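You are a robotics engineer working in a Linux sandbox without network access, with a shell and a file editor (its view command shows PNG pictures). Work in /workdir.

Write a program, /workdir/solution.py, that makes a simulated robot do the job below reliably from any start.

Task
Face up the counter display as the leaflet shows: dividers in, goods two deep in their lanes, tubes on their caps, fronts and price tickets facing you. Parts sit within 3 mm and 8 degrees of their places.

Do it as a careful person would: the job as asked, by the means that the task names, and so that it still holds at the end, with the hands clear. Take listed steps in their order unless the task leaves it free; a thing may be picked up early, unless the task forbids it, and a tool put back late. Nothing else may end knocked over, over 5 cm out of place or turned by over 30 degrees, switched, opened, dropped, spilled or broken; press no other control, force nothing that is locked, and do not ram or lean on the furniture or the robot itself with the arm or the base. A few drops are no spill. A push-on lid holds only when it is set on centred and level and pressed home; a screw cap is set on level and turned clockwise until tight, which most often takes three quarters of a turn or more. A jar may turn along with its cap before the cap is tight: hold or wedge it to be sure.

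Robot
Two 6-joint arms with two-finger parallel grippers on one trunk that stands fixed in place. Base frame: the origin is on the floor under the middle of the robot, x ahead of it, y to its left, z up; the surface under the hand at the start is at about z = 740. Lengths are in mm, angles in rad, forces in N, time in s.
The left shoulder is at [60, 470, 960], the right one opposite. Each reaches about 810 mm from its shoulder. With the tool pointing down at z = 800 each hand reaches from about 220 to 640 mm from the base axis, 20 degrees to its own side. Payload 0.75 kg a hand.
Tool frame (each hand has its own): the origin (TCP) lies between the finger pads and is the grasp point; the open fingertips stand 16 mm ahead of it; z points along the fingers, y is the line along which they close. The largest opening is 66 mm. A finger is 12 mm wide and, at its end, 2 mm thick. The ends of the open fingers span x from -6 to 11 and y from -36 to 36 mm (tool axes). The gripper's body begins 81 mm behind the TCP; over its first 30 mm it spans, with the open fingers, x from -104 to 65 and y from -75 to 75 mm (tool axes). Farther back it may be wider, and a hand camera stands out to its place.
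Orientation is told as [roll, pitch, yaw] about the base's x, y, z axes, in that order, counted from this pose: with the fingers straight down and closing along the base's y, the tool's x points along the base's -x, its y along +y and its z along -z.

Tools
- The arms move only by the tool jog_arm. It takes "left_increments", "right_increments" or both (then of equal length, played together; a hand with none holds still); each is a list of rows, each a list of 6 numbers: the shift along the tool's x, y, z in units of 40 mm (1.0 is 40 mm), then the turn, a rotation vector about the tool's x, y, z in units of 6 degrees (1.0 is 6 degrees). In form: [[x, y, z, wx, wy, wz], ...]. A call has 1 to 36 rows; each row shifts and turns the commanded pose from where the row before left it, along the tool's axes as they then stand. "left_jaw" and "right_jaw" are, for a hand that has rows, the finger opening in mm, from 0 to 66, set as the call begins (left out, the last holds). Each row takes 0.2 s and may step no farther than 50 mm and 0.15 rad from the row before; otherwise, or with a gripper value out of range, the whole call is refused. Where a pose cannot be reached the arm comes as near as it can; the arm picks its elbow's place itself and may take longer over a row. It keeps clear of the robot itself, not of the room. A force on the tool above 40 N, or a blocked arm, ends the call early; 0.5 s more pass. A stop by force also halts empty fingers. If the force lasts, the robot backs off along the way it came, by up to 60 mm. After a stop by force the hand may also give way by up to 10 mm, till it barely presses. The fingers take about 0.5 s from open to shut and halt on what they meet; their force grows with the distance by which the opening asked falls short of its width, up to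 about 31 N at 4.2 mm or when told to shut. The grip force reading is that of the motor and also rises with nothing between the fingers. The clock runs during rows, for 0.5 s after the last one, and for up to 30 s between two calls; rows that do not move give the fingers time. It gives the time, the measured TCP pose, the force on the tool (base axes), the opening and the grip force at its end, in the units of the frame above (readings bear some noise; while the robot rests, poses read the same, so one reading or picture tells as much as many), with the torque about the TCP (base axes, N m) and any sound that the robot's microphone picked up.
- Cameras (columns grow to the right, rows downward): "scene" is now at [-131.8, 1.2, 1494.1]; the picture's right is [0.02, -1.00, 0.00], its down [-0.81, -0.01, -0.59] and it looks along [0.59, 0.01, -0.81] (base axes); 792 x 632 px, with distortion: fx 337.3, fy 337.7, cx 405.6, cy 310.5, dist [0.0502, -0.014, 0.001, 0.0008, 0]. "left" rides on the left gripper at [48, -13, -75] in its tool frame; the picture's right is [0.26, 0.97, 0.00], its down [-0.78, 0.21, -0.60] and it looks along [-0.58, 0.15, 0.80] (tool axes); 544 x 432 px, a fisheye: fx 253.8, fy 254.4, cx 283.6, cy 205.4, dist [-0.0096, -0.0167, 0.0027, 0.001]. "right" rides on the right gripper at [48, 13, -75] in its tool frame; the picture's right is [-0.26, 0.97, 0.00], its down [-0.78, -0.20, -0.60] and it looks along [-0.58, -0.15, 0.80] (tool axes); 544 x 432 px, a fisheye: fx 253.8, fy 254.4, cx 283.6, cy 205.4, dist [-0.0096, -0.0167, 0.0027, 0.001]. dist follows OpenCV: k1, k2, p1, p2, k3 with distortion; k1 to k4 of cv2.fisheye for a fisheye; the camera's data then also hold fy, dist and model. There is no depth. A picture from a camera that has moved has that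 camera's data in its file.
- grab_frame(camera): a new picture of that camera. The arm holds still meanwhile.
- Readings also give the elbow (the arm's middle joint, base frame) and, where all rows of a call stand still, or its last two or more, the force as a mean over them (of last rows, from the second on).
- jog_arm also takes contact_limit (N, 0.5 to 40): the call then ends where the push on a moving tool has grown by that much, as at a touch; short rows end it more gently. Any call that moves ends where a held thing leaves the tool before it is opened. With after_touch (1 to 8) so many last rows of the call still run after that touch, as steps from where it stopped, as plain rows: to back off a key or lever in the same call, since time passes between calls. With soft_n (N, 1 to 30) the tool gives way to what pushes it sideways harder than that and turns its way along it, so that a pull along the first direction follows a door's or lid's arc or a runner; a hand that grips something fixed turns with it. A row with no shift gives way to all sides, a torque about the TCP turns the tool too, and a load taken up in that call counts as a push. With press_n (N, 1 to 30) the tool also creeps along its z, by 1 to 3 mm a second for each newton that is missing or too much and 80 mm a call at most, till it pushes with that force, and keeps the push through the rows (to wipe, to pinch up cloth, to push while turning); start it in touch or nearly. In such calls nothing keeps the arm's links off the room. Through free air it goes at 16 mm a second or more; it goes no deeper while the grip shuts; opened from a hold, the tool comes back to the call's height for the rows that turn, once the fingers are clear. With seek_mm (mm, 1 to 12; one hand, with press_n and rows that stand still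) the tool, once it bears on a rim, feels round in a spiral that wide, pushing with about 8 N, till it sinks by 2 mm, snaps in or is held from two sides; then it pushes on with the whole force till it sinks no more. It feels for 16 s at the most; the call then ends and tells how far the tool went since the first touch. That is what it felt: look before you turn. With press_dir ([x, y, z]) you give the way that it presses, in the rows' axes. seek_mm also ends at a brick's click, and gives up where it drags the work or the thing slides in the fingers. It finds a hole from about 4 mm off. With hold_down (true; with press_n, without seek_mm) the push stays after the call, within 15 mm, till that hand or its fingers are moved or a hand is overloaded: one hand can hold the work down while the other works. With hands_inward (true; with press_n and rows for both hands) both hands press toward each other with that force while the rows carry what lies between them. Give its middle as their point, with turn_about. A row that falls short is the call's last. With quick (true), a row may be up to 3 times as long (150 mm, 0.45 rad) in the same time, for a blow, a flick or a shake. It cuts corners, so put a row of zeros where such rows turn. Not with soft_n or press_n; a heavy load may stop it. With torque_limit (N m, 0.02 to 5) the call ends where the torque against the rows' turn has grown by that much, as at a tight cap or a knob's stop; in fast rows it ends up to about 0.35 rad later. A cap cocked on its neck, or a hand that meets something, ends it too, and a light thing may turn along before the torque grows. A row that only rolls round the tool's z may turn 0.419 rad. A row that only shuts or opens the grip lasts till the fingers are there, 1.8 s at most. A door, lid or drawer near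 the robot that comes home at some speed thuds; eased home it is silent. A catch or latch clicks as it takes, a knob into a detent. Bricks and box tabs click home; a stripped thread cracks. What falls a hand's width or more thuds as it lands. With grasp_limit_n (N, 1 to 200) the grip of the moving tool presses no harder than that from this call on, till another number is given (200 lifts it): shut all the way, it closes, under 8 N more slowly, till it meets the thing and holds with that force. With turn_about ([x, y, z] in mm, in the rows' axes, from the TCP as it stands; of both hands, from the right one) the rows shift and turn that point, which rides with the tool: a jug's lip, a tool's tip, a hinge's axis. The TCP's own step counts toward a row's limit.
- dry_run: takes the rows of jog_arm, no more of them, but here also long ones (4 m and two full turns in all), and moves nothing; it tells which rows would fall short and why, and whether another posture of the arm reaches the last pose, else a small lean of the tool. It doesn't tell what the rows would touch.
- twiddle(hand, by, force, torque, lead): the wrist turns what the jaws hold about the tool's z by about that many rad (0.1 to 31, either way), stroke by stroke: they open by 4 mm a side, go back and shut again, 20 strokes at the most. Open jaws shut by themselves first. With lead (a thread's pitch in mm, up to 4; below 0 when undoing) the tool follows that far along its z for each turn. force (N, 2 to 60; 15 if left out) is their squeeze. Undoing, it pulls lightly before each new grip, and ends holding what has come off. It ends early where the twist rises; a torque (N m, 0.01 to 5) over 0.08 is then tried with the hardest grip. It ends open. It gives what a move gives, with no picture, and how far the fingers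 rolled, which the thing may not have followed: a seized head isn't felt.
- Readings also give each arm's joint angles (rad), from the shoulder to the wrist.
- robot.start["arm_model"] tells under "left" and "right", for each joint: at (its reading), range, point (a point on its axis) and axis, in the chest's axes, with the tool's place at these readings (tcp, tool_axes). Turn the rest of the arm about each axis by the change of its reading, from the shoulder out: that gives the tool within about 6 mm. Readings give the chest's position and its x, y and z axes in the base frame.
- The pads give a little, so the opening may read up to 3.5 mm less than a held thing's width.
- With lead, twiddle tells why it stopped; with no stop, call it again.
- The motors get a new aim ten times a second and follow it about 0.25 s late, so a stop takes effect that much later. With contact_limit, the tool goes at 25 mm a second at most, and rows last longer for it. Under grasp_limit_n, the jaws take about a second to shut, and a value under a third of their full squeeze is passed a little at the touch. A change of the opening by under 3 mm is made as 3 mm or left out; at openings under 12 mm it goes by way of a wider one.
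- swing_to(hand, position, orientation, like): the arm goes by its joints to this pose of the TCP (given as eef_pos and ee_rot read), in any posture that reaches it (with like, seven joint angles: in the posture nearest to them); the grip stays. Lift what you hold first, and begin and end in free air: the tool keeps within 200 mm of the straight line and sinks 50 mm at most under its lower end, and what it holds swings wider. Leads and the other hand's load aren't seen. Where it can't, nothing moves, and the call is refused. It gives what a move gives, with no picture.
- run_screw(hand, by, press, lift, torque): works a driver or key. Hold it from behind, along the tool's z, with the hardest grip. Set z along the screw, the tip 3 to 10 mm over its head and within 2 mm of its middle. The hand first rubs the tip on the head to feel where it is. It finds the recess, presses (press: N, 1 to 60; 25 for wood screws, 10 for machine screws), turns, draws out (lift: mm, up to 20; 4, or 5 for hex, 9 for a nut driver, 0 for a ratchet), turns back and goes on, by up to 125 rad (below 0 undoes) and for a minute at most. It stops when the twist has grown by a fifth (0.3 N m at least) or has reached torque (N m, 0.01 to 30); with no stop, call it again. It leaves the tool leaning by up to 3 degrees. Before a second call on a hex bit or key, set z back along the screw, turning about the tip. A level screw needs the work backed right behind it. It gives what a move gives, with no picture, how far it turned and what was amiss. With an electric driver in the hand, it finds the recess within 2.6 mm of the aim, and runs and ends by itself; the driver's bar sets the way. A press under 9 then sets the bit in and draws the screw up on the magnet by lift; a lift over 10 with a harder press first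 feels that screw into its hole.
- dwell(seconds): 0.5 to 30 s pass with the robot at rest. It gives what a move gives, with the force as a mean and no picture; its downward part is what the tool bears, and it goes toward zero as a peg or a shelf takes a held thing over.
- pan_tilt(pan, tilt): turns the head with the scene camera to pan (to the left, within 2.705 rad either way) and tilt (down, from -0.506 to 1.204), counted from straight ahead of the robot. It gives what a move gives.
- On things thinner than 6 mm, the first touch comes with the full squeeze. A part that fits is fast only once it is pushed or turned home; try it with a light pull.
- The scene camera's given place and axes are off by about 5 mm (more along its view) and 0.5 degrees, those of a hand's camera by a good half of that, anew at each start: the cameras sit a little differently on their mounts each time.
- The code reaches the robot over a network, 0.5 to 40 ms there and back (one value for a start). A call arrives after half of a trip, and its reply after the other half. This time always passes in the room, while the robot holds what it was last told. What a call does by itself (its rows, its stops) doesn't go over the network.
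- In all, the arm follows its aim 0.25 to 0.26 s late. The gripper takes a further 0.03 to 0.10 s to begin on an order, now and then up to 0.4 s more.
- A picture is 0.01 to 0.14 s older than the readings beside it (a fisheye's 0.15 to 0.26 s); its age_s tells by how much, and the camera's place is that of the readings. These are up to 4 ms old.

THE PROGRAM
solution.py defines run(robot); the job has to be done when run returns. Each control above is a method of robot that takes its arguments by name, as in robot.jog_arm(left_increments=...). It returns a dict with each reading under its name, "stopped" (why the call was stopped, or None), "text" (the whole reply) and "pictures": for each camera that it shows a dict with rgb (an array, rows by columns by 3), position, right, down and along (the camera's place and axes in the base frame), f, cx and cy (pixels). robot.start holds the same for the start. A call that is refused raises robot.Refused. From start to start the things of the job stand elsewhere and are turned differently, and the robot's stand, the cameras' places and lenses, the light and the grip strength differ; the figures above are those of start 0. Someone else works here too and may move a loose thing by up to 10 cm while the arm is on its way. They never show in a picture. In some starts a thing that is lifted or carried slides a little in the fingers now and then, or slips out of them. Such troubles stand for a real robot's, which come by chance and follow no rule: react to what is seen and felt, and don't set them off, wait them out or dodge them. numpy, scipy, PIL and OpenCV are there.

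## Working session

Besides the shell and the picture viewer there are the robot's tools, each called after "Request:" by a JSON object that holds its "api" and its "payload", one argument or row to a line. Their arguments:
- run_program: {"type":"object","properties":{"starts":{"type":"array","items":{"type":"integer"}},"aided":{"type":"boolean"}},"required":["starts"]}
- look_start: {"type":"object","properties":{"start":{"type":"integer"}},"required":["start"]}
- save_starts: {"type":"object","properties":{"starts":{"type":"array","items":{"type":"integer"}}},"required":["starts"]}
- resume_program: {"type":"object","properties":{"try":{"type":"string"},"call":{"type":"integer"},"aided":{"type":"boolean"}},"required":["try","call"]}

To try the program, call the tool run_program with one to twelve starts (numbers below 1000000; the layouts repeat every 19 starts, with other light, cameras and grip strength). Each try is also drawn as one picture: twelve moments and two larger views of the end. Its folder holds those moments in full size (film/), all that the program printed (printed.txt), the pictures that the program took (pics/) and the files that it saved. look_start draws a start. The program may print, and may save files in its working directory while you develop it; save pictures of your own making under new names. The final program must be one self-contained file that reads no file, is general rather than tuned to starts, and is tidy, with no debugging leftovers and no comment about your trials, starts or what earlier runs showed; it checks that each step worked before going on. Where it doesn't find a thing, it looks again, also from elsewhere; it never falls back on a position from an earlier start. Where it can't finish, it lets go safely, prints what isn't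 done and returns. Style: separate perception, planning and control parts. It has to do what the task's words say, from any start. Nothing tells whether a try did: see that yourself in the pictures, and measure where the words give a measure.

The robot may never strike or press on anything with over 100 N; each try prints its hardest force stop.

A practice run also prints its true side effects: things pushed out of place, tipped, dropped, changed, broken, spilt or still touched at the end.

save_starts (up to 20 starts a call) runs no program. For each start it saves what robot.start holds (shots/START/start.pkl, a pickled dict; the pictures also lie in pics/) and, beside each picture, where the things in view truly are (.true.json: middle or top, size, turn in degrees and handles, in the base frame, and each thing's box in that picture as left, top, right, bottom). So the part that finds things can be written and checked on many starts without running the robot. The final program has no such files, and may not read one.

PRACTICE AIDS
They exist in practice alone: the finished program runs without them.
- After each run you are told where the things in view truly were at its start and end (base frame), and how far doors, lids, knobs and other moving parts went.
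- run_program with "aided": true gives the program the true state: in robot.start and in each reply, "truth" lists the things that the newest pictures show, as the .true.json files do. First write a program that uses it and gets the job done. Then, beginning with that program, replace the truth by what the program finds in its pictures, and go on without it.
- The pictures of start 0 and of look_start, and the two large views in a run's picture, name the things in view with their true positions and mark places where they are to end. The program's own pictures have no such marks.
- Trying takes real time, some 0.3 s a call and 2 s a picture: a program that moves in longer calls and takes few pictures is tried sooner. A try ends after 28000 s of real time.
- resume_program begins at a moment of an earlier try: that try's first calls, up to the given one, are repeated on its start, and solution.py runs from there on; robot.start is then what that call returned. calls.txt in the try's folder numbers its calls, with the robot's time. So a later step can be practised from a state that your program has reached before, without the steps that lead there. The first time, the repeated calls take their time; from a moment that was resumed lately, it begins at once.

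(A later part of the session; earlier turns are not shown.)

```bash
cd /workdir && wc -l src/*.py && cat src/a_geometry.py src/b_things.py
```

```text
   267 src/a_geometry.py
   134 src/b_models.py
   262 src/b_things.py
   270 src/c_vision.py
   106 src/c_watch.py
   241 src/d_belief.py
   133 src/d_finder.py
   101 src/e_paths.py
   305 src/f_plans.py
   194 src/g_arm.py
   124 src/h_rig.py
   219 src/i_carry.py
    99 src/j_job.py
  2455 total
"""Face up the counter display: dividers, back row, front row, price tickets.

Parts of this file: geometry, models, perception, planning, control, the job.
Lengths are in mm, angles in rad; poses are 4 x 4 matrices in the base frame.
"""
import itertools
from contextlib import suppress
from dataclasses import dataclass, replace
from functools import cached_property, lru_cache, partial

import cv2
import numpy as np
from scipy.sparse.csgraph import dijkstra
from scipy.spatial import ConvexHull
from scipy.spatial.transform import Rotation

# ======================================================================
# Geometry
# ======================================================================

DEG = np.pi / 180
UP = np.array([0.0, 0.0, 1.0])
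TCP = np.zeros(3)
TOOL_DOWN = np.diag([-1.0, 1.0, -1.0])


def pose(rotation=None, position=(0, 0, 0)):
    rotation = np.eye(3) if rotation is None else rotation
    out = np.zeros(np.broadcast_shapes(np.shape(rotation)[:-2], np.shape(position)[:-1]) + (4, 4))
    out[..., :3, :3], out[..., :3, 3], out[..., 3, 3] = rotation, position, 1
    return out


def inverse(t):
    back = np.swapaxes(t[..., :3, :3], -1, -2)
    return pose(back, -(back @ t[..., :3, 3:])[..., 0])


def transform(t, points):
    """Points moved by a pose; a stack of poses gives a stack of point lists."""
    shift = t[:3, 3] if t.ndim == 2 else t[..., None, :3, 3]
    return np.asarray(points, float) @ np.swapaxes(t[..., :3, :3], -1, -2) + shift


def shifted(t, offset):
    return pose(t[..., :3, :3], t[..., :3, 3] + offset)


def unit(v):
    v = np.asarray(v, float)
    return v / (np.linalg.norm(v, axis=-1, keepdims=True) + 1e-12)


def turn(vector):
    return cv2.Rodrigues(np.array(vector, float))[0]


def turn_vector(rotation):
    return Rotation.from_matrix(rotation).as_rotvec()


def turn_about(axis, angle):
    i, j = (axis + 1) % 3, (axis + 2) % 3
    out = np.zeros(np.shape(angle) + (3, 3))
    out[..., axis, axis] = 1
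    out[..., i, i] = out[..., j, j] = np.cos(angle)
    out[..., j, i] = np.sin(angle)
    out[..., i, j] = -out[..., j, i]
    return out


turn_x, turn_y, turn_z = (partial(turn_about, axis) for axis in range(3))


def nudged(t, step, pivot=None):
    """The pose shifted by step[:3] and turned by step[3:] about a pivot, all in base axes."""
    pivot = t[:3, 3] if pivot is None else pivot
    rotation = turn(step[3:])
    return pose(rotation @ t[:3, :3], pivot + rotation @ (t[:3, 3] - pivot) + step[:3])


def difference(a, b):
    """The step that nudges pose b onto pose a."""
    return np.r_[a[:3, 3] - b[:3, 3], turn_vector(a[:3, :3] @ b[:3, :3].T)]


def between(a, b, count):
    """Poses along the straight way from a to b, without a itself."""
    step = difference(b, a)
    return np.array([nudged(a, step * k / count) for k in range(1, count + 1)])


def standing(x, y, z, yaw=0.0):
    return pose(turn_z(yaw), np.stack(np.broadcast_arrays(x, y, z), -1))


def yaw_of(t):
    return np.arctan2(t[..., 1, 0] - t[..., 0, 1], t[..., 0, 0] + t[..., 1, 1])


def tilt_of(t):
    return np.arccos(np.clip(t[..., 2, 2], -1, 1))


def wrap(angle, period=2 * np.pi):
    return (angle + period / 2) % period - period / 2


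def corners(xs, ys, zs):
    return np.array(list(itertools.product(xs, ys, zs)), float)


class Solid:
    """A convex piece of a model: its corners, face planes, edges and colour."""

    def __init__(self, points, colour=(0, 0, 0), tracked=True):
        self.points = np.asarray(points, float)
        self.colour = colour
        self.tracked = tracked
        hull = ConvexHull(self.points)
        self.planes = np.unique(np.round(hull.equations, 6), axis=0)
        face, slot = np.nonzero(hull.neighbors > np.arange(len(hull.simplices))[:, None])
        sides = np.stack([hull.equations[face], hull.equations[hull.neighbors[face, slot]]], 1)
        bend = np.sum(sides[:, 0, :3] * sides[:, 1, :3], 1)
        real = bend < 1 - 1e-8
        self.edges = hull.simplices[face[:, None], (slot[:, None] + [1, 2]) % 3][real]
        self.sides = sides[real]
        self.sharp = bend[real] < 0.75

    def outline(self, eye):
        """The edges that bound or crease the solid as seen from a point."""
        facing = self.sides[..., :3] @ eye + self.sides[..., 3] > 0
        return self.edges[(facing[:, 0] != facing[:, 1]) | (self.sharp & facing[:, 0])]

    def surface(self, spacing):
        """Points on the corners, edges and faces, about so far apart."""
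        found = [self.points]
        for a, b in self.points[self.edges]:
            found.append(np.linspace(a, b, int(np.linalg.norm(b - a) / spacing) + 2))
        for a, b, c in self.points[ConvexHull(self.points).simplices]:
            count = int(2 * max(np.linalg.norm(b - a), np.linalg.norm(c - a)) / spacing) + 1
            u, v = np.mgrid[:count + 1, :count + 1].reshape(2, -1, 1) / count
            found.append((a + u * (b - a) + v * (c - a))[(u + v)[:, 0] <= 1])
        found = np.vstack(found)
        _, first = np.unique(np.floor(found / spacing), axis=0, return_index=True)
        return np.vstack([self.points, found[first[first >= len(self.points)]]])


def block(xs, ys, zs, *looks):
    return Solid(corners(xs, ys, zs), *looks)


class Shape:
    """A rigid model: convex solids, outlines printed on them, and a plainer hull for clearance tests.

    A motley shape bears prints that the model leaves out.
    """

    def __init__(self, solids, hull=None, marks=(), motley=False):
        self.solids, self.motley = solids, motley
        self.marks = np.concatenate([np.stack([m[:-1], m[1:]], 1) for m in marks] + [np.zeros((0, 2, 3))])
        self.hull = Shape(hull) if hull else self
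        self.planes = np.vstack([s.planes for s in solids])
        self.starts = np.cumsum([0] + [len(s.planes) for s in solids[:-1]])
        self.points = np.vstack([s.points for s in solids])
        self.centre = (self.points.min(0) + self.points.max(0)) / 2
        self.radius = np.linalg.norm(self.points - self.centre, axis=1).max()

    @cached_property
    def swatches(self):
        """Points strewn evenly over the outside in no order, their normals and colours, and the whole area."""
        rng, count = np.random.default_rng(0), 3000
        faces = [(solid, solid.points[corner], plane[:3]) for solid in self.solids
                 for hull in [ConvexHull(solid.points)] for corner, plane in zip(hull.simplices, hull.equations)]
        areas = np.array([np.linalg.norm(np.cross(b - a, c - a)) / 2 for _, (a, b, c), _ in faces])
        found = []
        for index in rng.choice(len(faces), count, p=areas / areas.sum()):
            solid, triangle, normal = faces[index]
            point = rng.dirichlet(np.ones(3)) @ triangle
            found.append([point, normal, solid.colour(point[None])[0] if callable(solid.colour) else solid.colour])
        found = np.array(found, np.float32)
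        found = found[self.distance(found[:, 0] + 0.3 * found[:, 1]) > 0]
        return found[:, 0], found[:, 1], found[:, 2], areas.sum() * len(found) / count

    def distance(self, points):
        """A lower bound of each point's distance from the shape; negative inside."""
        heights = self.planes[:, :3] @ points.reshape(-1, 3).T + self.planes[:, 3:]
        each = [heights[start:start + len(s.planes)].max(0) for s, start in zip(self.solids, self.starts)]
        return np.min(each, 0).reshape(points.shape[:-1])

    def cast(self, eye, rays):
        """Depth, colour and normal where unit rays from a point first meet the shape."""
        count = len(rays)
        depth, colour, normal = np.full(count, np.inf), np.zeros((count, 3)), np.zeros((count, 3))
        offset = self.centre - eye
        near = np.flatnonzero(offset @ offset - (rays @ offset) ** 2 < self.radius ** 2)
        if not len(near):
            return depth, colour, normal
        slope = (self.planes[:, :3] @ rays[near].T + 1e-9).astype(np.float32)
        height = (self.planes[:, :3] @ eye + self.planes[:, 3]).astype(np.float32)
        reach = -height[:, None] / slope
        entering = np.where(slope < 0, reach, -np.inf)
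        leaving = np.where(slope > 0, reach, np.inf)
        for solid, start in zip(self.solids, self.starts):
            rows = slice(start, start + len(solid.planes))
            entry = entering[rows].max(0)
            hit = (entry > 0) & (entry < leaving[rows].min(0)) & (entry < depth[near])
            if hit.any():
                index = near[hit]
                depth[index] = entry[hit]
                normal[index] = solid.planes[entering[rows][:, hit].argmax(0), :3]
                colour[index] = (solid.colour(eye + rays[index] * depth[index, None])
                                 if callable(solid.colour) else solid.colour)
        return depth, colour, normal


class Cloud:
    """Surface points in small clusters, for quick clearance tests."""

    def __init__(self, points, size=24):
        waiting, clusters = [points], []
        while waiting:
            part = waiting.pop()
            if len(part) <= size:
                clusters.append(np.resize(part, (size, 3)))
            else:
                part = part[np.argsort(part[:, np.ptp(part, axis=0).argmax()])]
                waiting += np.split(part, [size * max(1, round(len(part) / size / 2))])
        self.points = np.array(clusters)
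        self.centres = (self.points.min(1) + self.points.max(1)) / 2
        self.radii = np.linalg.norm(self.points - self.centres[:, None], axis=2).max(1)

    def clearance(self, poses, bodies, limit):
        """How far the cloud is from the nearest body at each pose, up to a limit."""
        centres, least = transform(poses, self.centres), np.full(len(poses), float(limit))
        for body in bodies:
            shape, back = body.shape.hull, inverse(body.pose)
            offset = centres - transform(body.pose, shape.centre)
            at, cluster = np.nonzero(np.sum(offset ** 2, -1) < (shape.radius + self.radii + limit) ** 2)
            near = shape.distance(transform(back, centres[at, cluster])) < self.radii[cluster] + limit
            at, cluster = at[near], cluster[near]
            if len(at):
                np.minimum.at(least, at, shape.distance(transform(back @ poses[at], self.points[cluster])).min(1))
        return least


@dataclass(eq=False)
class Body:
    """A shape at a pose, which is counted from the body that carries it, if one does."""
    shape: Shape
    local: np.ndarray
    carrier: "Body" = None

    @property
    def pose(self):
        return self.local if self.carrier is None else self.carrier.pose @ self.local

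    @property
    def centre(self):
        return transform(self.pose, self.shape.centre)

    def nudge(self, step):
        self.local = nudged(self.local, step)

    def hand_over(self, carrier):
        self.local = self.pose if carrier is None else inverse(carrier.pose) @ self.pose
        self.carrier = carrier


# ======================================================================
# Models: the display and the things that go into it
# ======================================================================
# The display's frame lies on the table under the middle of the ticket rack, x toward the back.
# A thing's frame lies in the middle of its foot, and its front faces -x.

DECK_Z, GROOVE_Z, SLOT_Z = 30.0, 20.0, 18.0
RACK_TOP, RACK_Z = 16.0, 4.0
TICKET_PINCH_Z = 40.0
SLOT_X, GROOVE_X, FRONT_ROW_X, BACK_ROW_X = 81.5, 168.0, 136.8, 193.7
LANE_Y = (120.0, 40.0, -40.0, -120.0)
GROOVE_Y = (80.0, 0.0, -80.0)
RACK_Y = (127.5, 42.5, -42.5, -127.5)
TABLE_X, TABLE_Y = (-128.0, 620.0), (-650.0, 650.0)


def slotted(xs, half_width, zs, colour, slot_xs, slot_ys, half_length):
    """A plate with a row of slots through it."""
    cuts = sorted([-half_width, half_width] + [y + s * half_length for y in slot_ys for s in (-1, 1)])
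    return ([block(ends, (-half_width, half_width), zs, colour) for ends in zip(xs, slot_xs)]
            + [block(slot_xs, ys, zs, colour) for ys in zip(cuts[::2], cuts[1::2])])


def display_shape():
    deck, wall, rack, width = (190, 193, 198), (143, 146, 150), (132, 136, 140), (-165.8, 165.8)
    solids = slotted((106.5, 227.8), 165.8, (0, 29.7), deck, (111.0, 224.0), GROOVE_Y, 9.25)
    solids += slotted((72.2, 106.5), 165.8, (0, 29.7), deck, (77.9, 85.1), LANE_Y, 36.3)
    solids += slotted((-13.9, 13.9), 170.4, (0, 15.9), rack, (-4.5, 4.5), RACK_Y, 37.3)
    solids += [block((109, 226), (-100, 100), (0, 19.6), (157, 161, 167)),
               block((76, 88), (-160, 160), (0, SLOT_Z), (140, 142, 150), False),
               block((-12.2, 12.2), (-192.7, 192.7), (0, 1.5), rack)]
    walls = [block((227.8, 232.7), width, (0, 99.0), wall), block((105.5, 108.25), width, (29.7, 44.9), (188, 203, 213))]
    walls += [block((108.25, 227.8), (162.3 * side, 165.8 * side), (29.7, 74.2), wall) for side in (-1, 1)]
    for y, ink in zip(LANE_Y, [(286, 172, 124), (120, 138, 202), (295, 300, 300), (135, 183, 148)]):
        solids += [block((227.5, 227.8), (y - 37, y + 37), (74.4, 94.5), ink),
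                   block((72.0, 72.2), (y - 37, y + 37), (4.8, 24.8), 0.85 * np.array(ink))]
    hull = [block((72.2, 232.7), width, (0, DECK_Z)), block((-14, 14), (-171, 171), (0, RACK_TOP)),
            block((-13, 13), (-194, 194), (0, 3)), block((165, 191), (-190, 190), (0, 3))]
    return Shape(solids + walls, hull + walls)


DISPLAY = display_shape()
TABLE = Shape([block(TABLE_X, TABLE_Y, (-1, 0), TABLE_COLOUR, False)], [block(TABLE_X, TABLE_Y, (-60, 0))])
CARTONS = Shape([block((462, 620), (side * 255, side * 610), (0, 290), (235, 185, 135), False) for side in (-1, 1)], motley=True)
LEAFLET = Shape([Solid([(x + dx, y, z) for x, z in ((-94, 0), (52, 265)) for dx in (0, 2) for y in (-210, 210)], (300, 300, 297))],
                [Solid([(x, y, z) for x, z in ((-98, 0), (98, 0), (45, 268), (60, 268)) for y in (-213, 213)])], motley=True)


def sunk_depth(point):
    """How deep a point of the display's frame lies under the top of the deck or the rack."""
    depth = DISPLAY.hull.cast(point + 40 * UP, -UP[None])[0][0]
    return 40 - depth if depth < 38 else 0.0


def rectangle(half_width, low, high):
    return np.array([(-half_width, low), (half_width, low), (half_width, high), (-half_width, high)], float)


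def ellipse(half_width, low, high, count=32):
    angle = np.arange(count) * 2 * np.pi / count
    return np.c_[half_width * np.cos(angle), (low + high) / 2 + (high - low) / 2 * np.sin(angle)]


def lotus(half_width, low, high):
    half = np.array([(0, 0.04), (0.4, 0), (0.7, 0.08), (0.9, 0.27), (1, 0.52), (0.68, 0.55), (0.62, 0.86), (0.24, 0.78)])
    return np.vstack([half, [(0, 1)], half[:0:-1] * [-1, 1]]) * [half_width, high - low] + [0, low]


def painter(colour, front, back):
    """A colour function from a ground colour and each face's prints, as (outline in y and z, ink)."""
    sheets = np.full((2, 840, 320, 3), colour, np.float32)
    for sheet, prints in zip(sheets, (front, back)):
        for outline, ink in prints:
            cv2.fillPoly(sheet, [np.rint((outline + [40, 0]) * 4).astype(np.int32)], tuple(map(float, ink)))

    def paint(points):
        column, row = np.clip(np.rint((points[:, 1:] + [40, 0]) * 4), 0, [319, 839]).astype(int).T
        return sheets[(points[:, 0] > 0).astype(int), row, column]
    return paint


def printed_line(outline, depth):
    """A closed outline in y and z laid on the surface x = depth(y, z)."""
    ends = zip(outline, np.roll(outline, -1, 0))
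    flat = np.vstack([np.linspace(a, b, 2 + int(np.linalg.norm(b - a) / 6))[:-1] for a, b in ends] + [outline[:1]])
    return np.c_[np.broadcast_to(depth(*flat.T), len(flat)), flat]


def tube_section(z, width, height):
    """Half the width and half the thickness of a tube at a height."""
    rise = np.clip((z - 24) / (height - 31), 0, 1)
    return 22 + (width / 2 - 22) * rise ** 1.08, 22 - 21 * rise ** 1.85


def tube_shape(width, height, colour, cap, accent, label):
    def rings(levels, count):
        angle = np.arange(count) * 2 * np.pi / count
        wide, thick = tube_section(np.array(levels)[:, None], width, height)
        return np.stack(np.broadcast_arrays(thick * np.cos(angle), wide * np.sin(angle), np.c_[levels]), -1).reshape(-1, 3)

    def depth(y, z):
        wide, thick = tube_section(z, width, height)
        return thick * np.sqrt(np.maximum(1 - (y / wide) ** 2, 0))

    def up(*parts):
        return 24 + (height - 24) * np.array(parts)

    band = (rectangle(40, 0, *up(0.098)), accent)
    oval, leaf = ellipse(0.345 * width, *up(0.276, 0.746)), lotus(0.106 * (height - 24), *up(0.752, 0.885))
    panel, code = rectangle(width / 3, *up(0.115, 0.905)), rectangle(14, *up(0.15, 0.25))
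    rim, name, text = ellipse(0.345 * width + 0.6, *up(0.272, 0.75)), rectangle(18, *up(0.49, 0.56)), rectangle(17, *up(0.29, 0.88))
    paint = painter(colour, [band, (rim, accent), (oval, label), (name, 0.72 * np.array(label)), (leaf, accent)],
                    [band, (panel, label), (text, 0.92 * np.array(label)), (code, (205, 200, 190))])
    crimp = corners((-1.2, 1.2), (-width / 2, width / 2), (height - 7, height))
    solids = [Solid(np.vstack([rings([0.0], 24) * [0.97, 0.97, 1], rings([2.0, 24.0], 24)]), cap),
              Solid(rings(np.linspace(24, height - 7, 8), 24), paint),
              Solid(np.vstack([crimp, corners((-1.2, 1.2), (-20, 20), (height - 40,))]), colour)]
    hull = Solid(np.vstack([rings(np.r_[0, up(0.2, 0.5, 0.75)], 12) * [1.04, 1.01, 1], crimp]))
    marks = [printed_line(outline, lambda y, z: -depth(y, z)) for outline in (oval, leaf)]
    marks += [printed_line(outline, depth) for outline in (panel, code)]
    return Shape(solids, [hull], marks)


def box_shape():
    leaf, code = lotus(18.5, 68, 93), rectangle(18, 14, 35)
    paint = painter((122, 169, 120), [(leaf, (210, 233, 186))], [(code, (203, 205, 186))])
    marks = [printed_line(leaf, lambda y, z: -22), printed_line(code, lambda y, z: 22)]
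    return Shape([block((-22, 22), (-25, 25), (0, 135), paint)], marks=marks)


def divider_shape():
    blade = [(end * (43.5 + 11.5 * np.cos(a)), y, 43.5 + 11.5 * np.sin(a))
             for end in (1, -1) for a in np.linspace(0, np.pi / 2, 5) for y in (-1.9, 1.9)]
    colour = (85, 83, 80)
    return Shape([block((-55, 55), (-7.9, 7.9), (0, 10), colour),
                  Solid(np.vstack([blade, corners((-55, 55), (-1.9, 1.9), (4,))]), colour)])


def ticket_shape(colour):
    screen = rectangle(29, 16, 44)
    return Shape([block((-2.5, 2.5), (-35, 35), (0, 52), painter(colour, [(screen, (200, 198, 182))], []))],
                 marks=[printed_line(screen, lambda y, z: -2.5)])


@dataclass
class Grasp:
    """A tool pose in a thing's frame, with the finger gap around the thing and on it.

    A grasp that steers may be begun at an angle: closing the fingers turns the thing into line.
    """
    pose: np.ndarray
    gap: float
    width: float
    cost: float
    steers: bool = False


def grasps_at(point, azimuths, tilts, gap, width, cost=0.0, steers=False):
    """Grasps with the fingers closing level; the tool leans toward an azimuth, camera uppermost."""
    return [Grasp(pose(turn_z(a * DEG) @ turn_y(-t * DEG) @ turn_x(np.pi), point), gap, width,
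                  cost + (t < 0) * 0.4 + abs(wrap(a, 90)) / 60, steers)
            for a in azimuths for t in tilts]


def tube_grasps(width, height):
    wide, thick = tube_section(92, width, height)
    body = [g for a in range(0, 360, 15) for g in grasps_at(
        (0, 0, 92), (a,), (56, 62, 68, 75, 82), WIDE_OPEN, 2 * np.hypot(wide * np.cos(a * DEG), thick * np.sin(a * DEG)))]
    return (body + grasps_at((0, 0, height + 1), (90, -90), (-25, -12, 0, 12, 25), 28, 6, 0.5, True)
            + grasps_at((0, 0, height - 6), (90, -90), (38, 50, 62, 74, 86), 28, 6, 1.0, True))


def box_grasps():
    tilts = (-25, -12, 0, 12, 25, 38, 50, 62, 74, 86)
    return (grasps_at((0, 0, 116), (0, 180), tilts, WIDE_OPEN, 50) + grasps_at((0, 0, 116), (90, -90), tilts, 62, 44, 0.2))


def divider_grasps():
    return [g for x in (0, -20, 20, -38, 38) for g in grasps_at((x, 0, 47), (0, 180), (-20, 0, 15, 30, 42, 54), 28, 3.8, (x / 30) ** 2)]


def ticket_grasps():
    """Grasps of the top edge with just the fingertips."""
    grasps = [g for y in (0, -18, 18) for tilt in range(-48, 49, 12)
              for g in grasps_at((0, y, TICKET_PINCH_Z), (90, -90), (tilt,), 20, 5, abs(y) / 30 + (tilt / 40) ** 2)]
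    return [replace(g, pose=g.pose @ pose(None, (0, 0, -16))) for g in grasps]


@dataclass(eq=False)
class Kind:
    """A sort of thing: its looks, how to take it, its mass in kg and the turn after which it looks the same."""
    name: str
    shape: Shape
    grasps: list
    mass: float
    period: float = 2 * np.pi
    round: bool = False

    @cached_property
    def cloud(self):
        return Cloud(np.vstack([solid.surface(7) for solid in self.shape.hull.solids]))

    @cached_property
    def tools(self):
        return np.array([grasp.pose for grasp in self.grasps])


def tube(name, width, height, mass, *colours):
    body = Body(tube_shape(width, height, *colours), pose())
    grasps = [g for g in tube_grasps(width, height)
              if min(hand_cloud(hand, g.gap).clearance(g.pose[None], [body], 5)[0] for hand in SIDES) > 3]
    return Kind(f"{name} tube", body.shape, grasps, mass, round=True)


DIVIDER = Kind("lane divider", divider_shape(), divider_grasps(), 0.03, np.pi)
GOODS = (tube("orange", 67, 190, 0.1, (276, 150, 78), (105, 115, 93), (105, 125, 98), (284, 264, 228)),
         tube("navy", 70, 200, 0.1, (88, 95, 130), (195, 143, 120), (235, 175, 155), (269, 260, 250)),
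         tube("white", 66, 170, 0.1, (282, 282, 266), (123, 100, 78), (140, 180, 120), (246, 262, 229)),
         Kind("green serum box", box_shape(), box_grasps(), 0.1))
TICKETS = tuple(Kind(f"{name} price ticket", ticket_shape(colour), ticket_grasps(), 0.02) for name, colour in
                [("orange", (245, 150, 100)), ("blue", (88, 102, 165)), ("white", (255, 255, 250)), ("green", (110, 158, 120))])
STOCK = TICKETS + 2 * (GOODS[0], GOODS[1], GOODS[3]) + 3 * (DIVIDER,) + 2 * (GOODS[2],)


@dataclass(eq=False)
class Place:
    """Where a kind of thing belongs, in which step, from how high it is lowered there and how deep it sinks."""
    name: str
    kind: Kind
    local: np.ndarray
    step: int
    lift: float
    depth: float = 0.0


PLACES = ([Place(f"groove {n}", DIVIDER, standing(GROOVE_X, y, GROOVE_Z), 1, 38, DECK_Z - GROOVE_Z) for n, y in enumerate(GROOVE_Y, 1)]
          + [Place(f"{row} of lane {n}", kind, standing(x, y, DECK_Z), step, 56)
             for row, x, step in (("back", BACK_ROW_X, 2), ("front", FRONT_ROW_X, 3))
             for n, (kind, y) in enumerate(zip(GOODS, LANE_Y), 1)]
          + [Place(f"slot {n}", kind, standing(SLOT_X, y, SLOT_Z), 4, 30, DECK_Z - SLOT_Z) for n, (kind, y) in enumerate(zip(TICKETS, LANE_Y), 1)])


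@dataclass(eq=False)
class Thing(Body):
    """One of the things of the job; place is set once it has been put there.

    A missing thing keeps the pose at which it was last seen. votes is the pictures' evidence for each trial yaw;
    confirmed tells that a hand's camera has seen it well; looks counts the pictures taken to make sure of it.
    """
    kind: Kind = None
    place: Place = None
    missing: bool = False
    votes: np.ndarray = None
    confirmed: bool = False
    looks: int = 0

    @property
    def is_loose(self):
        """Whether it stands on the bare table, where anyone may move it."""
        return self.place is None and self.carrier is None and not self.missing and self.kind not in TICKETS
```

```bash
cd /workdir && cat src/b_models.py src/c_vision.py
```

```text
# ======================================================================
# Models: the robot
# ======================================================================

TABLE_Z = 740.0
IMAGE_CIRCLE = 274
WALL_COLOUR = np.array([150.0, 152.0, 148.0])
TABLE_COLOUR = (205, 195, 178)
BLACK = (62, 62, 60)
WIDE_OPEN = 66.0
SIDES = {"left": -1.0, "right": 1.0}


def finger_solids(gap):
    tip = [(7.9, 0, 16), (-1.8, 0, 16), (7.9, 1.9, 16), (-1.8, 1.9, 16),
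           (19.6, 5.5, -39.5), (19.7, 23.9, -39.5), (-26.9, 6.6, -57), (-26.9, 24, -57)]
    knuckle = [(x, y, z) for y in (6.5, 27) for x, z in
               [(19, -37), (27, -41), (31, -49), (30, -56), (24, -62), (-22, -60), (-22, -52)]]
    carriage = corners((-22.5, 22), (7, 27), (-73, -57))
    return [Solid((np.array(points) + [0, gap / 2, 0]) * [1, side, 1], BLACK, points is tip)
            for side in (1, -1) for points in (tip, knuckle, carriage)]


@lru_cache(None)
def hand_shape(gap):
    """What a hand's own camera sees of it, in the tool frame."""
    return Shape(finger_solids(gap) + [block((-16, 16), (-75, 75), (-99, -72), BLACK, False)])


@lru_cache(None)
def hand_cloud(hand, gap):
    """The whole gripper with its camera and bracket, in the tool frame."""
    rail = np.vstack([corners((-17, 17), (-76, 76), (-99, -73)), corners((-36, 32), (-25, 25), (-101, -82))])
    bracket = [(x, y, z) for y in (-24, 24) for x, z in [(-95, -91), (-113, -122), (-80, -139), (-35, -110), (-35, -132)]]
    camera = corners((30, 66), SIDES[hand] * np.array([1, 25]), (-94, -71))
    body = [Solid(rail), Solid(bracket), Solid(camera), block((-36, 22), (-20, 20), (-147, -99))]
    fingers = [solid.surface(4 if solid.tracked else 9) for solid in finger_solids(gap)]
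    return Cloud(np.vstack(fingers + [solid.surface(11) for solid in body]))


ROBOT_BASE = Body(Shape([block((-300, 188), (-620, 620), (600, 838)), block((-220, -40), (-90, 90), (838, 1600))]
                        + [block((-40, 135), (y - 75, y + 75), (838, 1000)) for y in (-470, 470)]), pose())

UPPER_ARM, FOREARM, WRIST_TO_TOOL = 305.9, 300.0, 199.7
ELBOW_BEND = np.arctan2(60, 300)
JOINT_LOW = np.array([-2.0, -1.6, ELBOW_BEND + 0.22, -2.95, -1.73, -2.95])
JOINT_HIGH = np.array([2.0, 1.21, 2.85, 2.95, 1.9, 2.95])
JOINT_WEIGHT = np.array([1.5, 1.5, 1.0, 0.4, 0.6, 0.35])
ARM_RADII = np.array([45, 45, 45, 45, 38, 36, 36, 38, 42, 42, 42, 36])


class Kinematics:
    """One arm's geometry. Every method takes single joint vectors or stacks of them."""

    def __init__(self, hand):
        self.hand, self.side = hand, SIDES[hand]
        self.shoulder = np.array([60.0, -470.0 * self.side, 960.0])

    def links(self, q):
        """The elbow, the wrist, the tool pose and the six joint axes."""
        q = np.asarray(q, float)
        waist = turn_z(self.side * q[..., 0])
        elbow = self.shoulder + (waist @ turn_y(q[..., 1] + ELBOW_BEND))[..., 2] * UPPER_ARM
        forearm = waist @ turn_y(q[..., 1] + q[..., 2]) @ turn_z(self.side * q[..., 3])
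        wrist = elbow + forearm[..., 2] * FOREARM
        tool = forearm @ turn_y(q[..., 4]) @ turn_z(self.side * q[..., 5])
        axes = np.stack([self.side * waist[..., 2], waist[..., 1], waist[..., 1],
                         self.side * forearm[..., 2], forearm[..., 1], self.side * tool[..., 2]], -2)
        return elbow, wrist, pose(tool, wrist + tool[..., 2] * WRIST_TO_TOOL), axes

    def tool(self, q):
        return self.links(q)[2]

    def body(self, q):
        """A rough model of all that the arm may hide in one posture."""
        elbow, wrist, tool, _ = self.links(q)
        girth = corners(*[(-48, 48)] * 3)
        parts = [np.vstack([a + girth, b + girth]) for a, b in ((self.shoulder, elbow), (elbow, wrist))]
        parts.append(transform(tool, np.vstack([corners((-115, 68), (-78, 78), (-200, -60)), corners((-10, 12), (-38, 38), (16,))])))
        return Body(Shape([Solid(points, BLACK, False) for points in parts], motley=True), pose())

    def jacobian(self, q, point=None):
        """Shift of a point on the tool, and turn of the tool, for each joint (6 x 6)."""
        elbow, wrist, tool, axes = self.links(q)
        origins = np.array([self.shoulder, self.shoulder, elbow, wrist, wrist, wrist])
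        return np.vstack([np.cross(axes, (tool[:3, 3] if point is None else point) - origins).T, axes.T])

    def torques(self, q, payload=0.0):
        """What the arm's weight and a payload in kg put on each joint, in N m."""
        elbow, wrist, tool, _ = self.links(q)
        masses = [(0.8, 0.3 * self.shoulder + 0.7 * elbow, 2), (0.74, 0.43 * elbow + 0.57 * wrist, 3),
                  (0.96, wrist + 85 * tool[:3, 2], 6), (payload, tool[:3, 3], 6)]
        return sum(-9.81e-3 * kg * self.jacobian(q, at)[2] * (np.arange(6) < joints) for kg, at, joints in masses)

    def solve(self, poses):
        """Joint angles for tool poses, one set for each way of bending the wrist; NaN beyond reach."""
        reach = poses[..., :3, 3] - poses[..., :3, 2] * WRIST_TO_TOOL - self.shoulder
        cosine = (np.sum(reach ** 2, -1) - UPPER_ARM ** 2 - FOREARM ** 2) / (2 * UPPER_ARM * FOREARM)
        bend = np.arccos(np.clip(cosine, -1, 1))
        azimuth = np.arctan2(reach[..., 1], reach[..., 0])
        lean = (np.arctan2(np.hypot(reach[..., 0], reach[..., 1]), reach[..., 2])
                - np.arctan2(FOREARM * np.sin(bend), UPPER_ARM + FOREARM * np.cos(bend)))
        w = np.swapaxes(turn_z(azimuth) @ turn_y(lean + bend), -1, -2) @ poses[..., :3, :3]
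        q = np.stack([np.stack([self.side * azimuth, lean - ELBOW_BEND, bend + ELBOW_BEND,
                                self.side * np.arctan2(way * w[..., 1, 2], way * w[..., 0, 2]),
                                way * np.arccos(np.clip(w[..., 2, 2], -1, 1)),
                                self.side * np.arctan2(way * w[..., 2, 1], -way * w[..., 2, 0])], -1)
                      for way in (1, -1)], -2)
        return np.where(np.abs(cosine)[..., None, None] < 1, q, np.nan)

    @staticmethod
    def slack(q):
        """The distance from the nearest joint limit; negative if beyond it or out of reach."""
        return np.nan_to_num(np.minimum(q - JOINT_LOW, JOINT_HIGH - q).min(-1), nan=-1.0)

    def track(self, poses, q):
        """Joint angles along a row of poses, going on from q; None if the arm cannot follow."""
        path = []
        for options in self.solve(np.asarray(poses)):
            jump = np.abs(options - q).max(1)
            if not np.min(jump) < 0.7 or self.slack(options[np.argmin(jump)]) < 0:
                return None
            q = options[np.argmin(jump)]
            path.append(q)

    def line(self, q, goal, step=8.0):
        """Joint angles along the straight way of the tool from posture q to a goal pose."""
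        start = self.tool(q)
        way = difference(goal, start)
        count = 1 + int(max(np.linalg.norm(way[:3]), 200 * np.linalg.norm(way[3:])) / step)
        return self.track(between(start, goal, count), q)


# ======================================================================
# Perception: cameras and edge tracking
# ======================================================================

MODEL_ERROR = 0.4
OPPONENT = np.array([[1 / 3, 1 / 3, 1 / 3], [1.0, -1.0, 0.0], [0.6, 0.6, -1.2]], np.float32)


class View:
    """A picture with its lens and the pose of its camera."""

    def __init__(self, picture):
        self.rgb = picture["rgb"].astype(np.float32)
        self.fisheye = picture["model"] == "fisheye"
        self.focal = np.array([picture["f"], picture["fy"]])
        self.middle = np.array([picture["cx"], picture["cy"]])
        self.dist = np.array(picture["dist"], float)
        u, _, vt = np.linalg.svd(np.c_[picture["right"], picture["down"], picture["along"]])
        self.pose = pose(u @ vt, picture["position"])
        self.gain = np.ones(3)

    def distort(self, xy):
        k, r2 = self.dist, np.sum(xy * xy, -1, keepdims=True)
        if self.fisheye:
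            return xy * (1 + r2 * (k[0] + r2 * (k[1] + r2 * (k[2] + r2 * k[3]))))
        r2 = np.minimum(r2, 3.0)
        cross = 2 * xy[..., :1] * xy[..., 1:]
        return (xy * (1 + r2 * (k[0] + r2 * (k[1] + r2 * k[4])))
                + cross * k[[2, 3]] + (r2 + 2 * xy * xy) * k[[3, 2]])

    def pixels(self, points, camera=None):
        camera = self.pose if camera is None else camera
        local = (np.asarray(points, float) - camera[:3, 3]) @ camera[:3, :3]
        if self.fisheye:
            r = np.linalg.norm(local[..., :2], axis=-1, keepdims=True) + 1e-9
            xy = local[..., :2] / r * np.arctan2(r, local[..., 2:])
        else:
            xy = local[..., :2] / np.maximum(local[..., 2:], 1.0)
        return self.distort(xy) * self.focal + self.middle

    def rays(self, pixels):
        seen = (np.asarray(pixels, float) - self.middle) / self.focal
        xy = seen.copy()
        for _ in range(6):
            xy += seen - self.distort(xy)
        if self.fisheye:
            r = np.linalg.norm(xy, axis=-1, keepdims=True) + 1e-9
            local = np.concatenate([xy / r * np.sin(r), np.cos(r)], -1)
        else:
            local = unit(np.concatenate([xy, np.ones_like(xy[..., :1])], -1))
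        return local @ self.pose[:3, :3].T

    def on_level(self, pixels, z):
        rays, eye = self.rays(pixels), self.pose[:3, 3]
        return eye + rays * ((z - eye[2]) / np.minimum(rays[..., 2], -1e-3))[..., None]

    def shows(self, pixels, margin=4):
        size = np.array(self.rgb.shape[1::-1]) - 1
        inside = np.all((pixels > margin) & (pixels < size - margin), -1)
        if self.fisheye:
            inside &= np.linalg.norm(pixels - self.middle, axis=-1) < IMAGE_CIRCLE - margin
        return inside

    def sample(self, pixels):
        """Balanced colours at any array of pixel positions."""
        flat = np.asarray(pixels, np.float32).reshape(len(pixels), -1, 2)
        parts = [cv2.remap(self.rgb, flat[i:i + 30000], None, cv2.INTER_LINEAR, borderMode=cv2.BORDER_REPLICATE)
                 for i in range(0, len(flat), 30000)]
        return np.concatenate(parts).reshape(np.shape(pixels)[:-1] + (3,)) * self.gain.astype(np.float32)

    @cached_property
    def gradients(self):
        smooth = cv2.GaussianBlur(self.rgb, (0, 0), 1.5)
        return np.dstack([cv2.Sobel(smooth, -1, 1, 0), cv2.Sobel(smooth, -1, 0, 1)]) / 2

    def grid(self, step):
        rows, columns = np.mgrid[step // 2:self.rgb.shape[0]:step, step // 2:self.rgb.shape[1]:step]
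        return np.stack([columns, rows], -1).astype(float)


def lit(paint, upward):
    """A paint's colour on faces whose normals point so far upward."""
    return paint * (0.6 + 0.4 * np.clip(upward, -0.5, 1))[..., None]


def render(view, bodies, pixels):
    """Depth, expected colour and body index (-1 for none) at a list of pixels."""
    rays, eye = view.rays(pixels), view.pose[:3, 3]
    depth, colour = np.full(len(rays), np.inf), np.tile(WALL_COLOUR, (len(rays), 1))
    owner = np.full(len(rays), -1)
    for index, body in enumerate(bodies):
        rotation = body.pose[:3, :3]
        found, paint, normal = body.shape.cast((eye - body.pose[:3, 3]) @ rotation, rays @ rotation)
        nearer = found < depth
        depth[nearer], colour[nearer], owner[nearer] = found[nearer], lit(paint[nearer], normal[nearer] @ rotation[2]), index
    return depth, colour, owner


def balance(view, bodies):
    """Set the view's colour gains so that its light surfaces look as the models say."""
    pixels = view.grid(16).reshape(-1, 2)
    pixels = pixels[view.shows(pixels)]
    _, expected, owner = render(view, bodies, pixels)
    view.gain = np.ones(3)
    seen = view.sample(pixels) + 1
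    light = (owner >= 0) & (expected.min(1) > 150) & (seen.min(1) > 50)
    if light.sum() > 8:
        view.gain = np.median(expected[light] / seen[light], 0)


@dataclass
class Edges:
    """Points on a body's visible edges, with the colour step expected across each."""
    body: Body
    points: np.ndarray
    pixels: np.ndarray
    normals: np.ndarray
    steps: np.ndarray
    noise: np.ndarray
    found: np.ndarray = None
    weight: np.ndarray = None


def expected_edges(view, body, bodies, spacing=5.0):
    """Sample the edges of one body that the view should show, but none with another body's edge close beside it."""
    eye = transform(inverse(body.pose), view.pose[:3, 3])
    ends = np.vstack([body.shape.marks] + [s.points[s.outline(eye)] for s in body.shape.solids if s.tracked])
    length = np.linalg.norm(np.diff(view.pixels(transform(body.pose, ends)), axis=1)[:, 0], axis=1)
    count = np.diff(np.floor(np.cumsum(np.r_[0, np.minimum(length, 700)]) / spacing)).astype(int)
    edge = np.repeat(np.arange(len(ends)), count)
    part = (np.arange(len(edge)) - np.repeat(np.cumsum(count) - count, count) + 0.5) / count[edge]
    run = ends[edge, 1] - ends[edge, 0]
    points = ends[edge, 0] + run * part[:, None]
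    pixels = view.pixels(transform(body.pose, points))
    along = unit(view.pixels(transform(body.pose, points + 0.1 * unit(run))) - pixels)
    normals = along[:, ::-1] * [-1, 1]
    index = np.flatnonzero(view.shows(pixels, 6))
    distance = np.linalg.norm(points[index] - eye, axis=1)
    beside = np.clip(3 * view.focal[0] / distance, 2, 7)
    offsets = np.array(np.broadcast_arrays(-1.2, 1.2, -0.05, 0.05, -beside, beside))
    depth, colour, owner = render(view, bodies, (pixels[index] + offsets[..., None] * normals[index]).reshape(-1, 2))
    depth, colour, own = depth.reshape(6, -1), colour.reshape(6, -1, 3) @ OPPONENT.T, owner.reshape(6, -1) == bodies.index(body)
    steps = colour[1] - colour[0]
    crisp = (np.linalg.norm(colour[3] - colour[2], axis=1) > 8) | (edge[index] < len(body.shape.marks))
    rivalled = (np.linalg.norm(colour[4:] - colour[:2], axis=2) > 18) & ~(own[4:] & own[:2])
    good = (crisp & ~rivalled.any(0) & (depth[2:4].max(0) > distance - 0.8) & (depth[:2].min(0) > distance - 25)
            & (np.linalg.norm(steps, axis=1) > 10))
    index = index[good]
    noise = np.hypot(1.0, MODEL_ERROR * view.focal[0] / distance[good])
    return Edges(body, points[index], pixels[index], normals[index], steps[good], noise)


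def edge_response(view, edges, reach):
    """Offsets across the edges, and at each the strength of a colour step of the expected kind."""
    offsets = np.arange(-int(2 * reach) - 3, int(2 * reach) + 4) / 2
    across = edges.pixels[:, None] + offsets[:, None] * edges.normals[:, None]
    along = edges.normals[:, None, ::-1] * [1, -1]
    profile = sum(view.sample(across + t * along) for t in (-2, -1, 0, 1, 2)) @ OPPONENT.T / 5
    step = profile[:, 4:] - profile[:, :-4]
    wanted = np.broadcast_to(edges.steps[:, None], step.shape).copy()
    unsure = np.abs(edges.steps[:, 0]) < 0.5 * np.linalg.norm(edges.steps[:, 1:], axis=1) + 30
    wanted[unsure, :, 0] = np.sign(step[unsure, :, 0]) * np.maximum(np.abs(wanted[unsure, :, 0]), 20)
    return offsets[2:-2], np.maximum(np.sum(step * unit(wanted), -1), 0)


def match_edges(view, edges, reach):
    """Find for each edge point the likeliest colour step within its reach."""
    if not len(edges.points):
        edges.found, edges.weight = edges.pixels, np.zeros(0)
        return
    offsets, strength = edge_response(view, edges, reach.max())
    inner = strength[:, 1:-1]
    enough = 0.35 * np.linalg.norm(edges.steps, axis=1, keepdims=True) + 6
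    peak = (inner >= strength[:, :-2]) & (inner > strength[:, 2:])
    far = np.abs(offsets[1:-1]) / reach[:, None]
    merit = peak * (far <= 1) * np.tanh(inner / enough) * np.exp(-0.5 * far ** 2)
    best, rows = merit.argmax(1) + 1, np.arange(len(merit))
    before, top, after = (strength[rows, best + k] for k in (-1, 0, 1))
    fine = np.clip(0.25 * (after - before) / (2 * top - before - after + 1e-6), -0.25, 0.25)
    edges.found = edges.pixels + (offsets[best] + fine)[:, None] * edges.normals
    edges.weight = (merit.max(1) > 0) * np.clip((top - 4) / enough[:, 0], 0, 1)


def edge_merit(view, pixels, normals, steps):
    """How well edges would lie on real ones, for each of several trial sets of their pixels."""
    at = np.clip(np.rint(pixels), 0, np.array(view.rgb.shape[1::-1]) - 1).astype(int)
    filters = ((normals[:, :, None] * (unit(steps) @ OPPONENT * view.gain)[:, None, :]).reshape(-1, 6)).astype(np.float32)
    strength = np.einsum("snk,nk->sn", view.gradients[at[..., 1], at[..., 0]], filters)
    size = np.linalg.norm(steps, axis=1)
    return np.clip(strength / (0.4 * size + 10), -0.3, 1) @ np.minimum(size, 60)


def best_shift(view, edge_sets, reach):
    """The shift in the picture that lays the expected edges best on real ones."""
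    shifts = np.stack(np.meshgrid(*[np.arange(-reach, reach + 1, 2.0)] * 2), -1).reshape(-1, 2)
    parts = [np.vstack([getattr(e, k) for e in edge_sets]) for k in ("pixels", "normals", "steps")]
    pixels, normals, steps = (part[::1 + len(part) // 300] for part in parts)
    merit = edge_merit(view, pixels + shifts[:, None], normals, steps)
    return shifts[np.argmax(merit * (1 - 0.15 * np.sum(shifts ** 2, 1) / reach ** 2))]


def best_step(view, edges, modes):
    """The mix of some ways to move a body that lays its edges best on real ones, found by ever finer random trials."""
    body, keep, rng = edges.body, slice(None, None, 1 + len(edges.points) // 200), np.random.default_rng(0)
    mixes = rng.uniform(-1, 1, (2500, 6))
    for spread in (0.12, 0.04, 0.0):
        steps = mixes @ modes.T
        poses = pose(Rotation.from_rotvec(steps[:, 3:]).as_matrix() @ body.local[:3, :3], body.local[:3, 3] + steps[:, :3])
        points = transform(body.pose @ inverse(body.local) @ poses, edges.points[keep])
        best = np.argsort(-edge_merit(view, view.pixels(points), edges.normals[keep], edges.steps[keep]))[:20]
        mixes = rng.normal(mixes[best, None], spread, (20, 30, 6)).reshape(-1, 6)
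    return steps[best[0]]


@dataclass
class Fit:
    """What an alignment found: its unknowns, their covariance and how well each body fits."""
    x: np.ndarray
    covariance: np.ndarray
    support: dict
    count: dict


def align(sightings, place, covariance, search=0, doubts=(2.0, 1.0, 0.5, 0.2, 0.0)):
    """Fit unknowns x, of mean zero and the given covariance, so that the models' edges lie on the pictures'.

    sightings: (view, bodies to track, all bodies in that view) for each picture.
    place(x) sets the poses of the views and bodies. Each round looks for edges within so many standard
    deviations as its doubt says. With search, a shift of up to so many pixels is sought first.
    """
    prior, probe = np.linalg.inv(covariance), 1e-3 * np.sqrt(np.diag(covariance))
    x = np.zeros(len(prior))

    def across(values):
        place(values)
        return np.concatenate([np.sum(view.pixels(transform(e.body.pose, e.points)) * e.normals, 1) for view, e in sets])

    for doubt in ((None,) if search else ()) + tuple(doubts):
        place(x)
        sets = [(view, expected_edges(view, body, bodies)) for view, tracked, bodies in sightings for body in tracked]
        ends = np.cumsum([len(e.points) for _, e in sets])[:-1]
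        here = across(x)
        slopes = np.stack([(across(x + p * d) - here) / p for p, d in zip(probe, np.eye(len(x)))], 1)
        noise = np.concatenate([e.noise for _, e in sets])
        if doubt is None:
            reach = np.full(len(noise), 10.0)
            for view, _, _ in sightings:
                own = [e for v, e in sets if v is view]
                shift = best_shift(view, own, search)
                for edges in own:
                    edges.found, edges.weight = edges.pixels + shift, np.ones(len(edges.pixels))
        else:
            reach = 2 * noise + doubt * np.minimum(np.sqrt(np.sum(slopes @ covariance * slopes, 1)), 12)
            for (view, edges), part in zip(sets, np.split(reach, ends)):
                match_edges(view, edges, part)
        weight = np.concatenate([e.weight for _, e in sets])
        error = here - np.concatenate([np.sum(e.found * e.normals, 1) for _, e in sets])
        for width in (0.8, 0.6, 0.45, 0.35, 0.3):
            trust = weight / (1 + (error / (width * reach)) ** 2) ** 2 / (0.6 * reach) ** 2
            information = slopes.T @ (slopes * trust[:, None]) + prior
            step = -np.linalg.solve(information, slopes.T @ (trust * error) + prior @ x)
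            x, error = x + step, error + slopes @ step
    place(x)
    support, count = {}, {}
    for (_, edges), good in zip(sets, np.split(weight * (np.abs(error) < 1.2 * noise), ends)):
        support[edges.body] = support.get(edges.body, 0) + good.sum()
        count[edges.body] = count.get(edges.body, 0) + len(good)
    return Fit(x, np.linalg.inv(information), {b: support[b] / max(count[b], 1) for b in count}, count)
```

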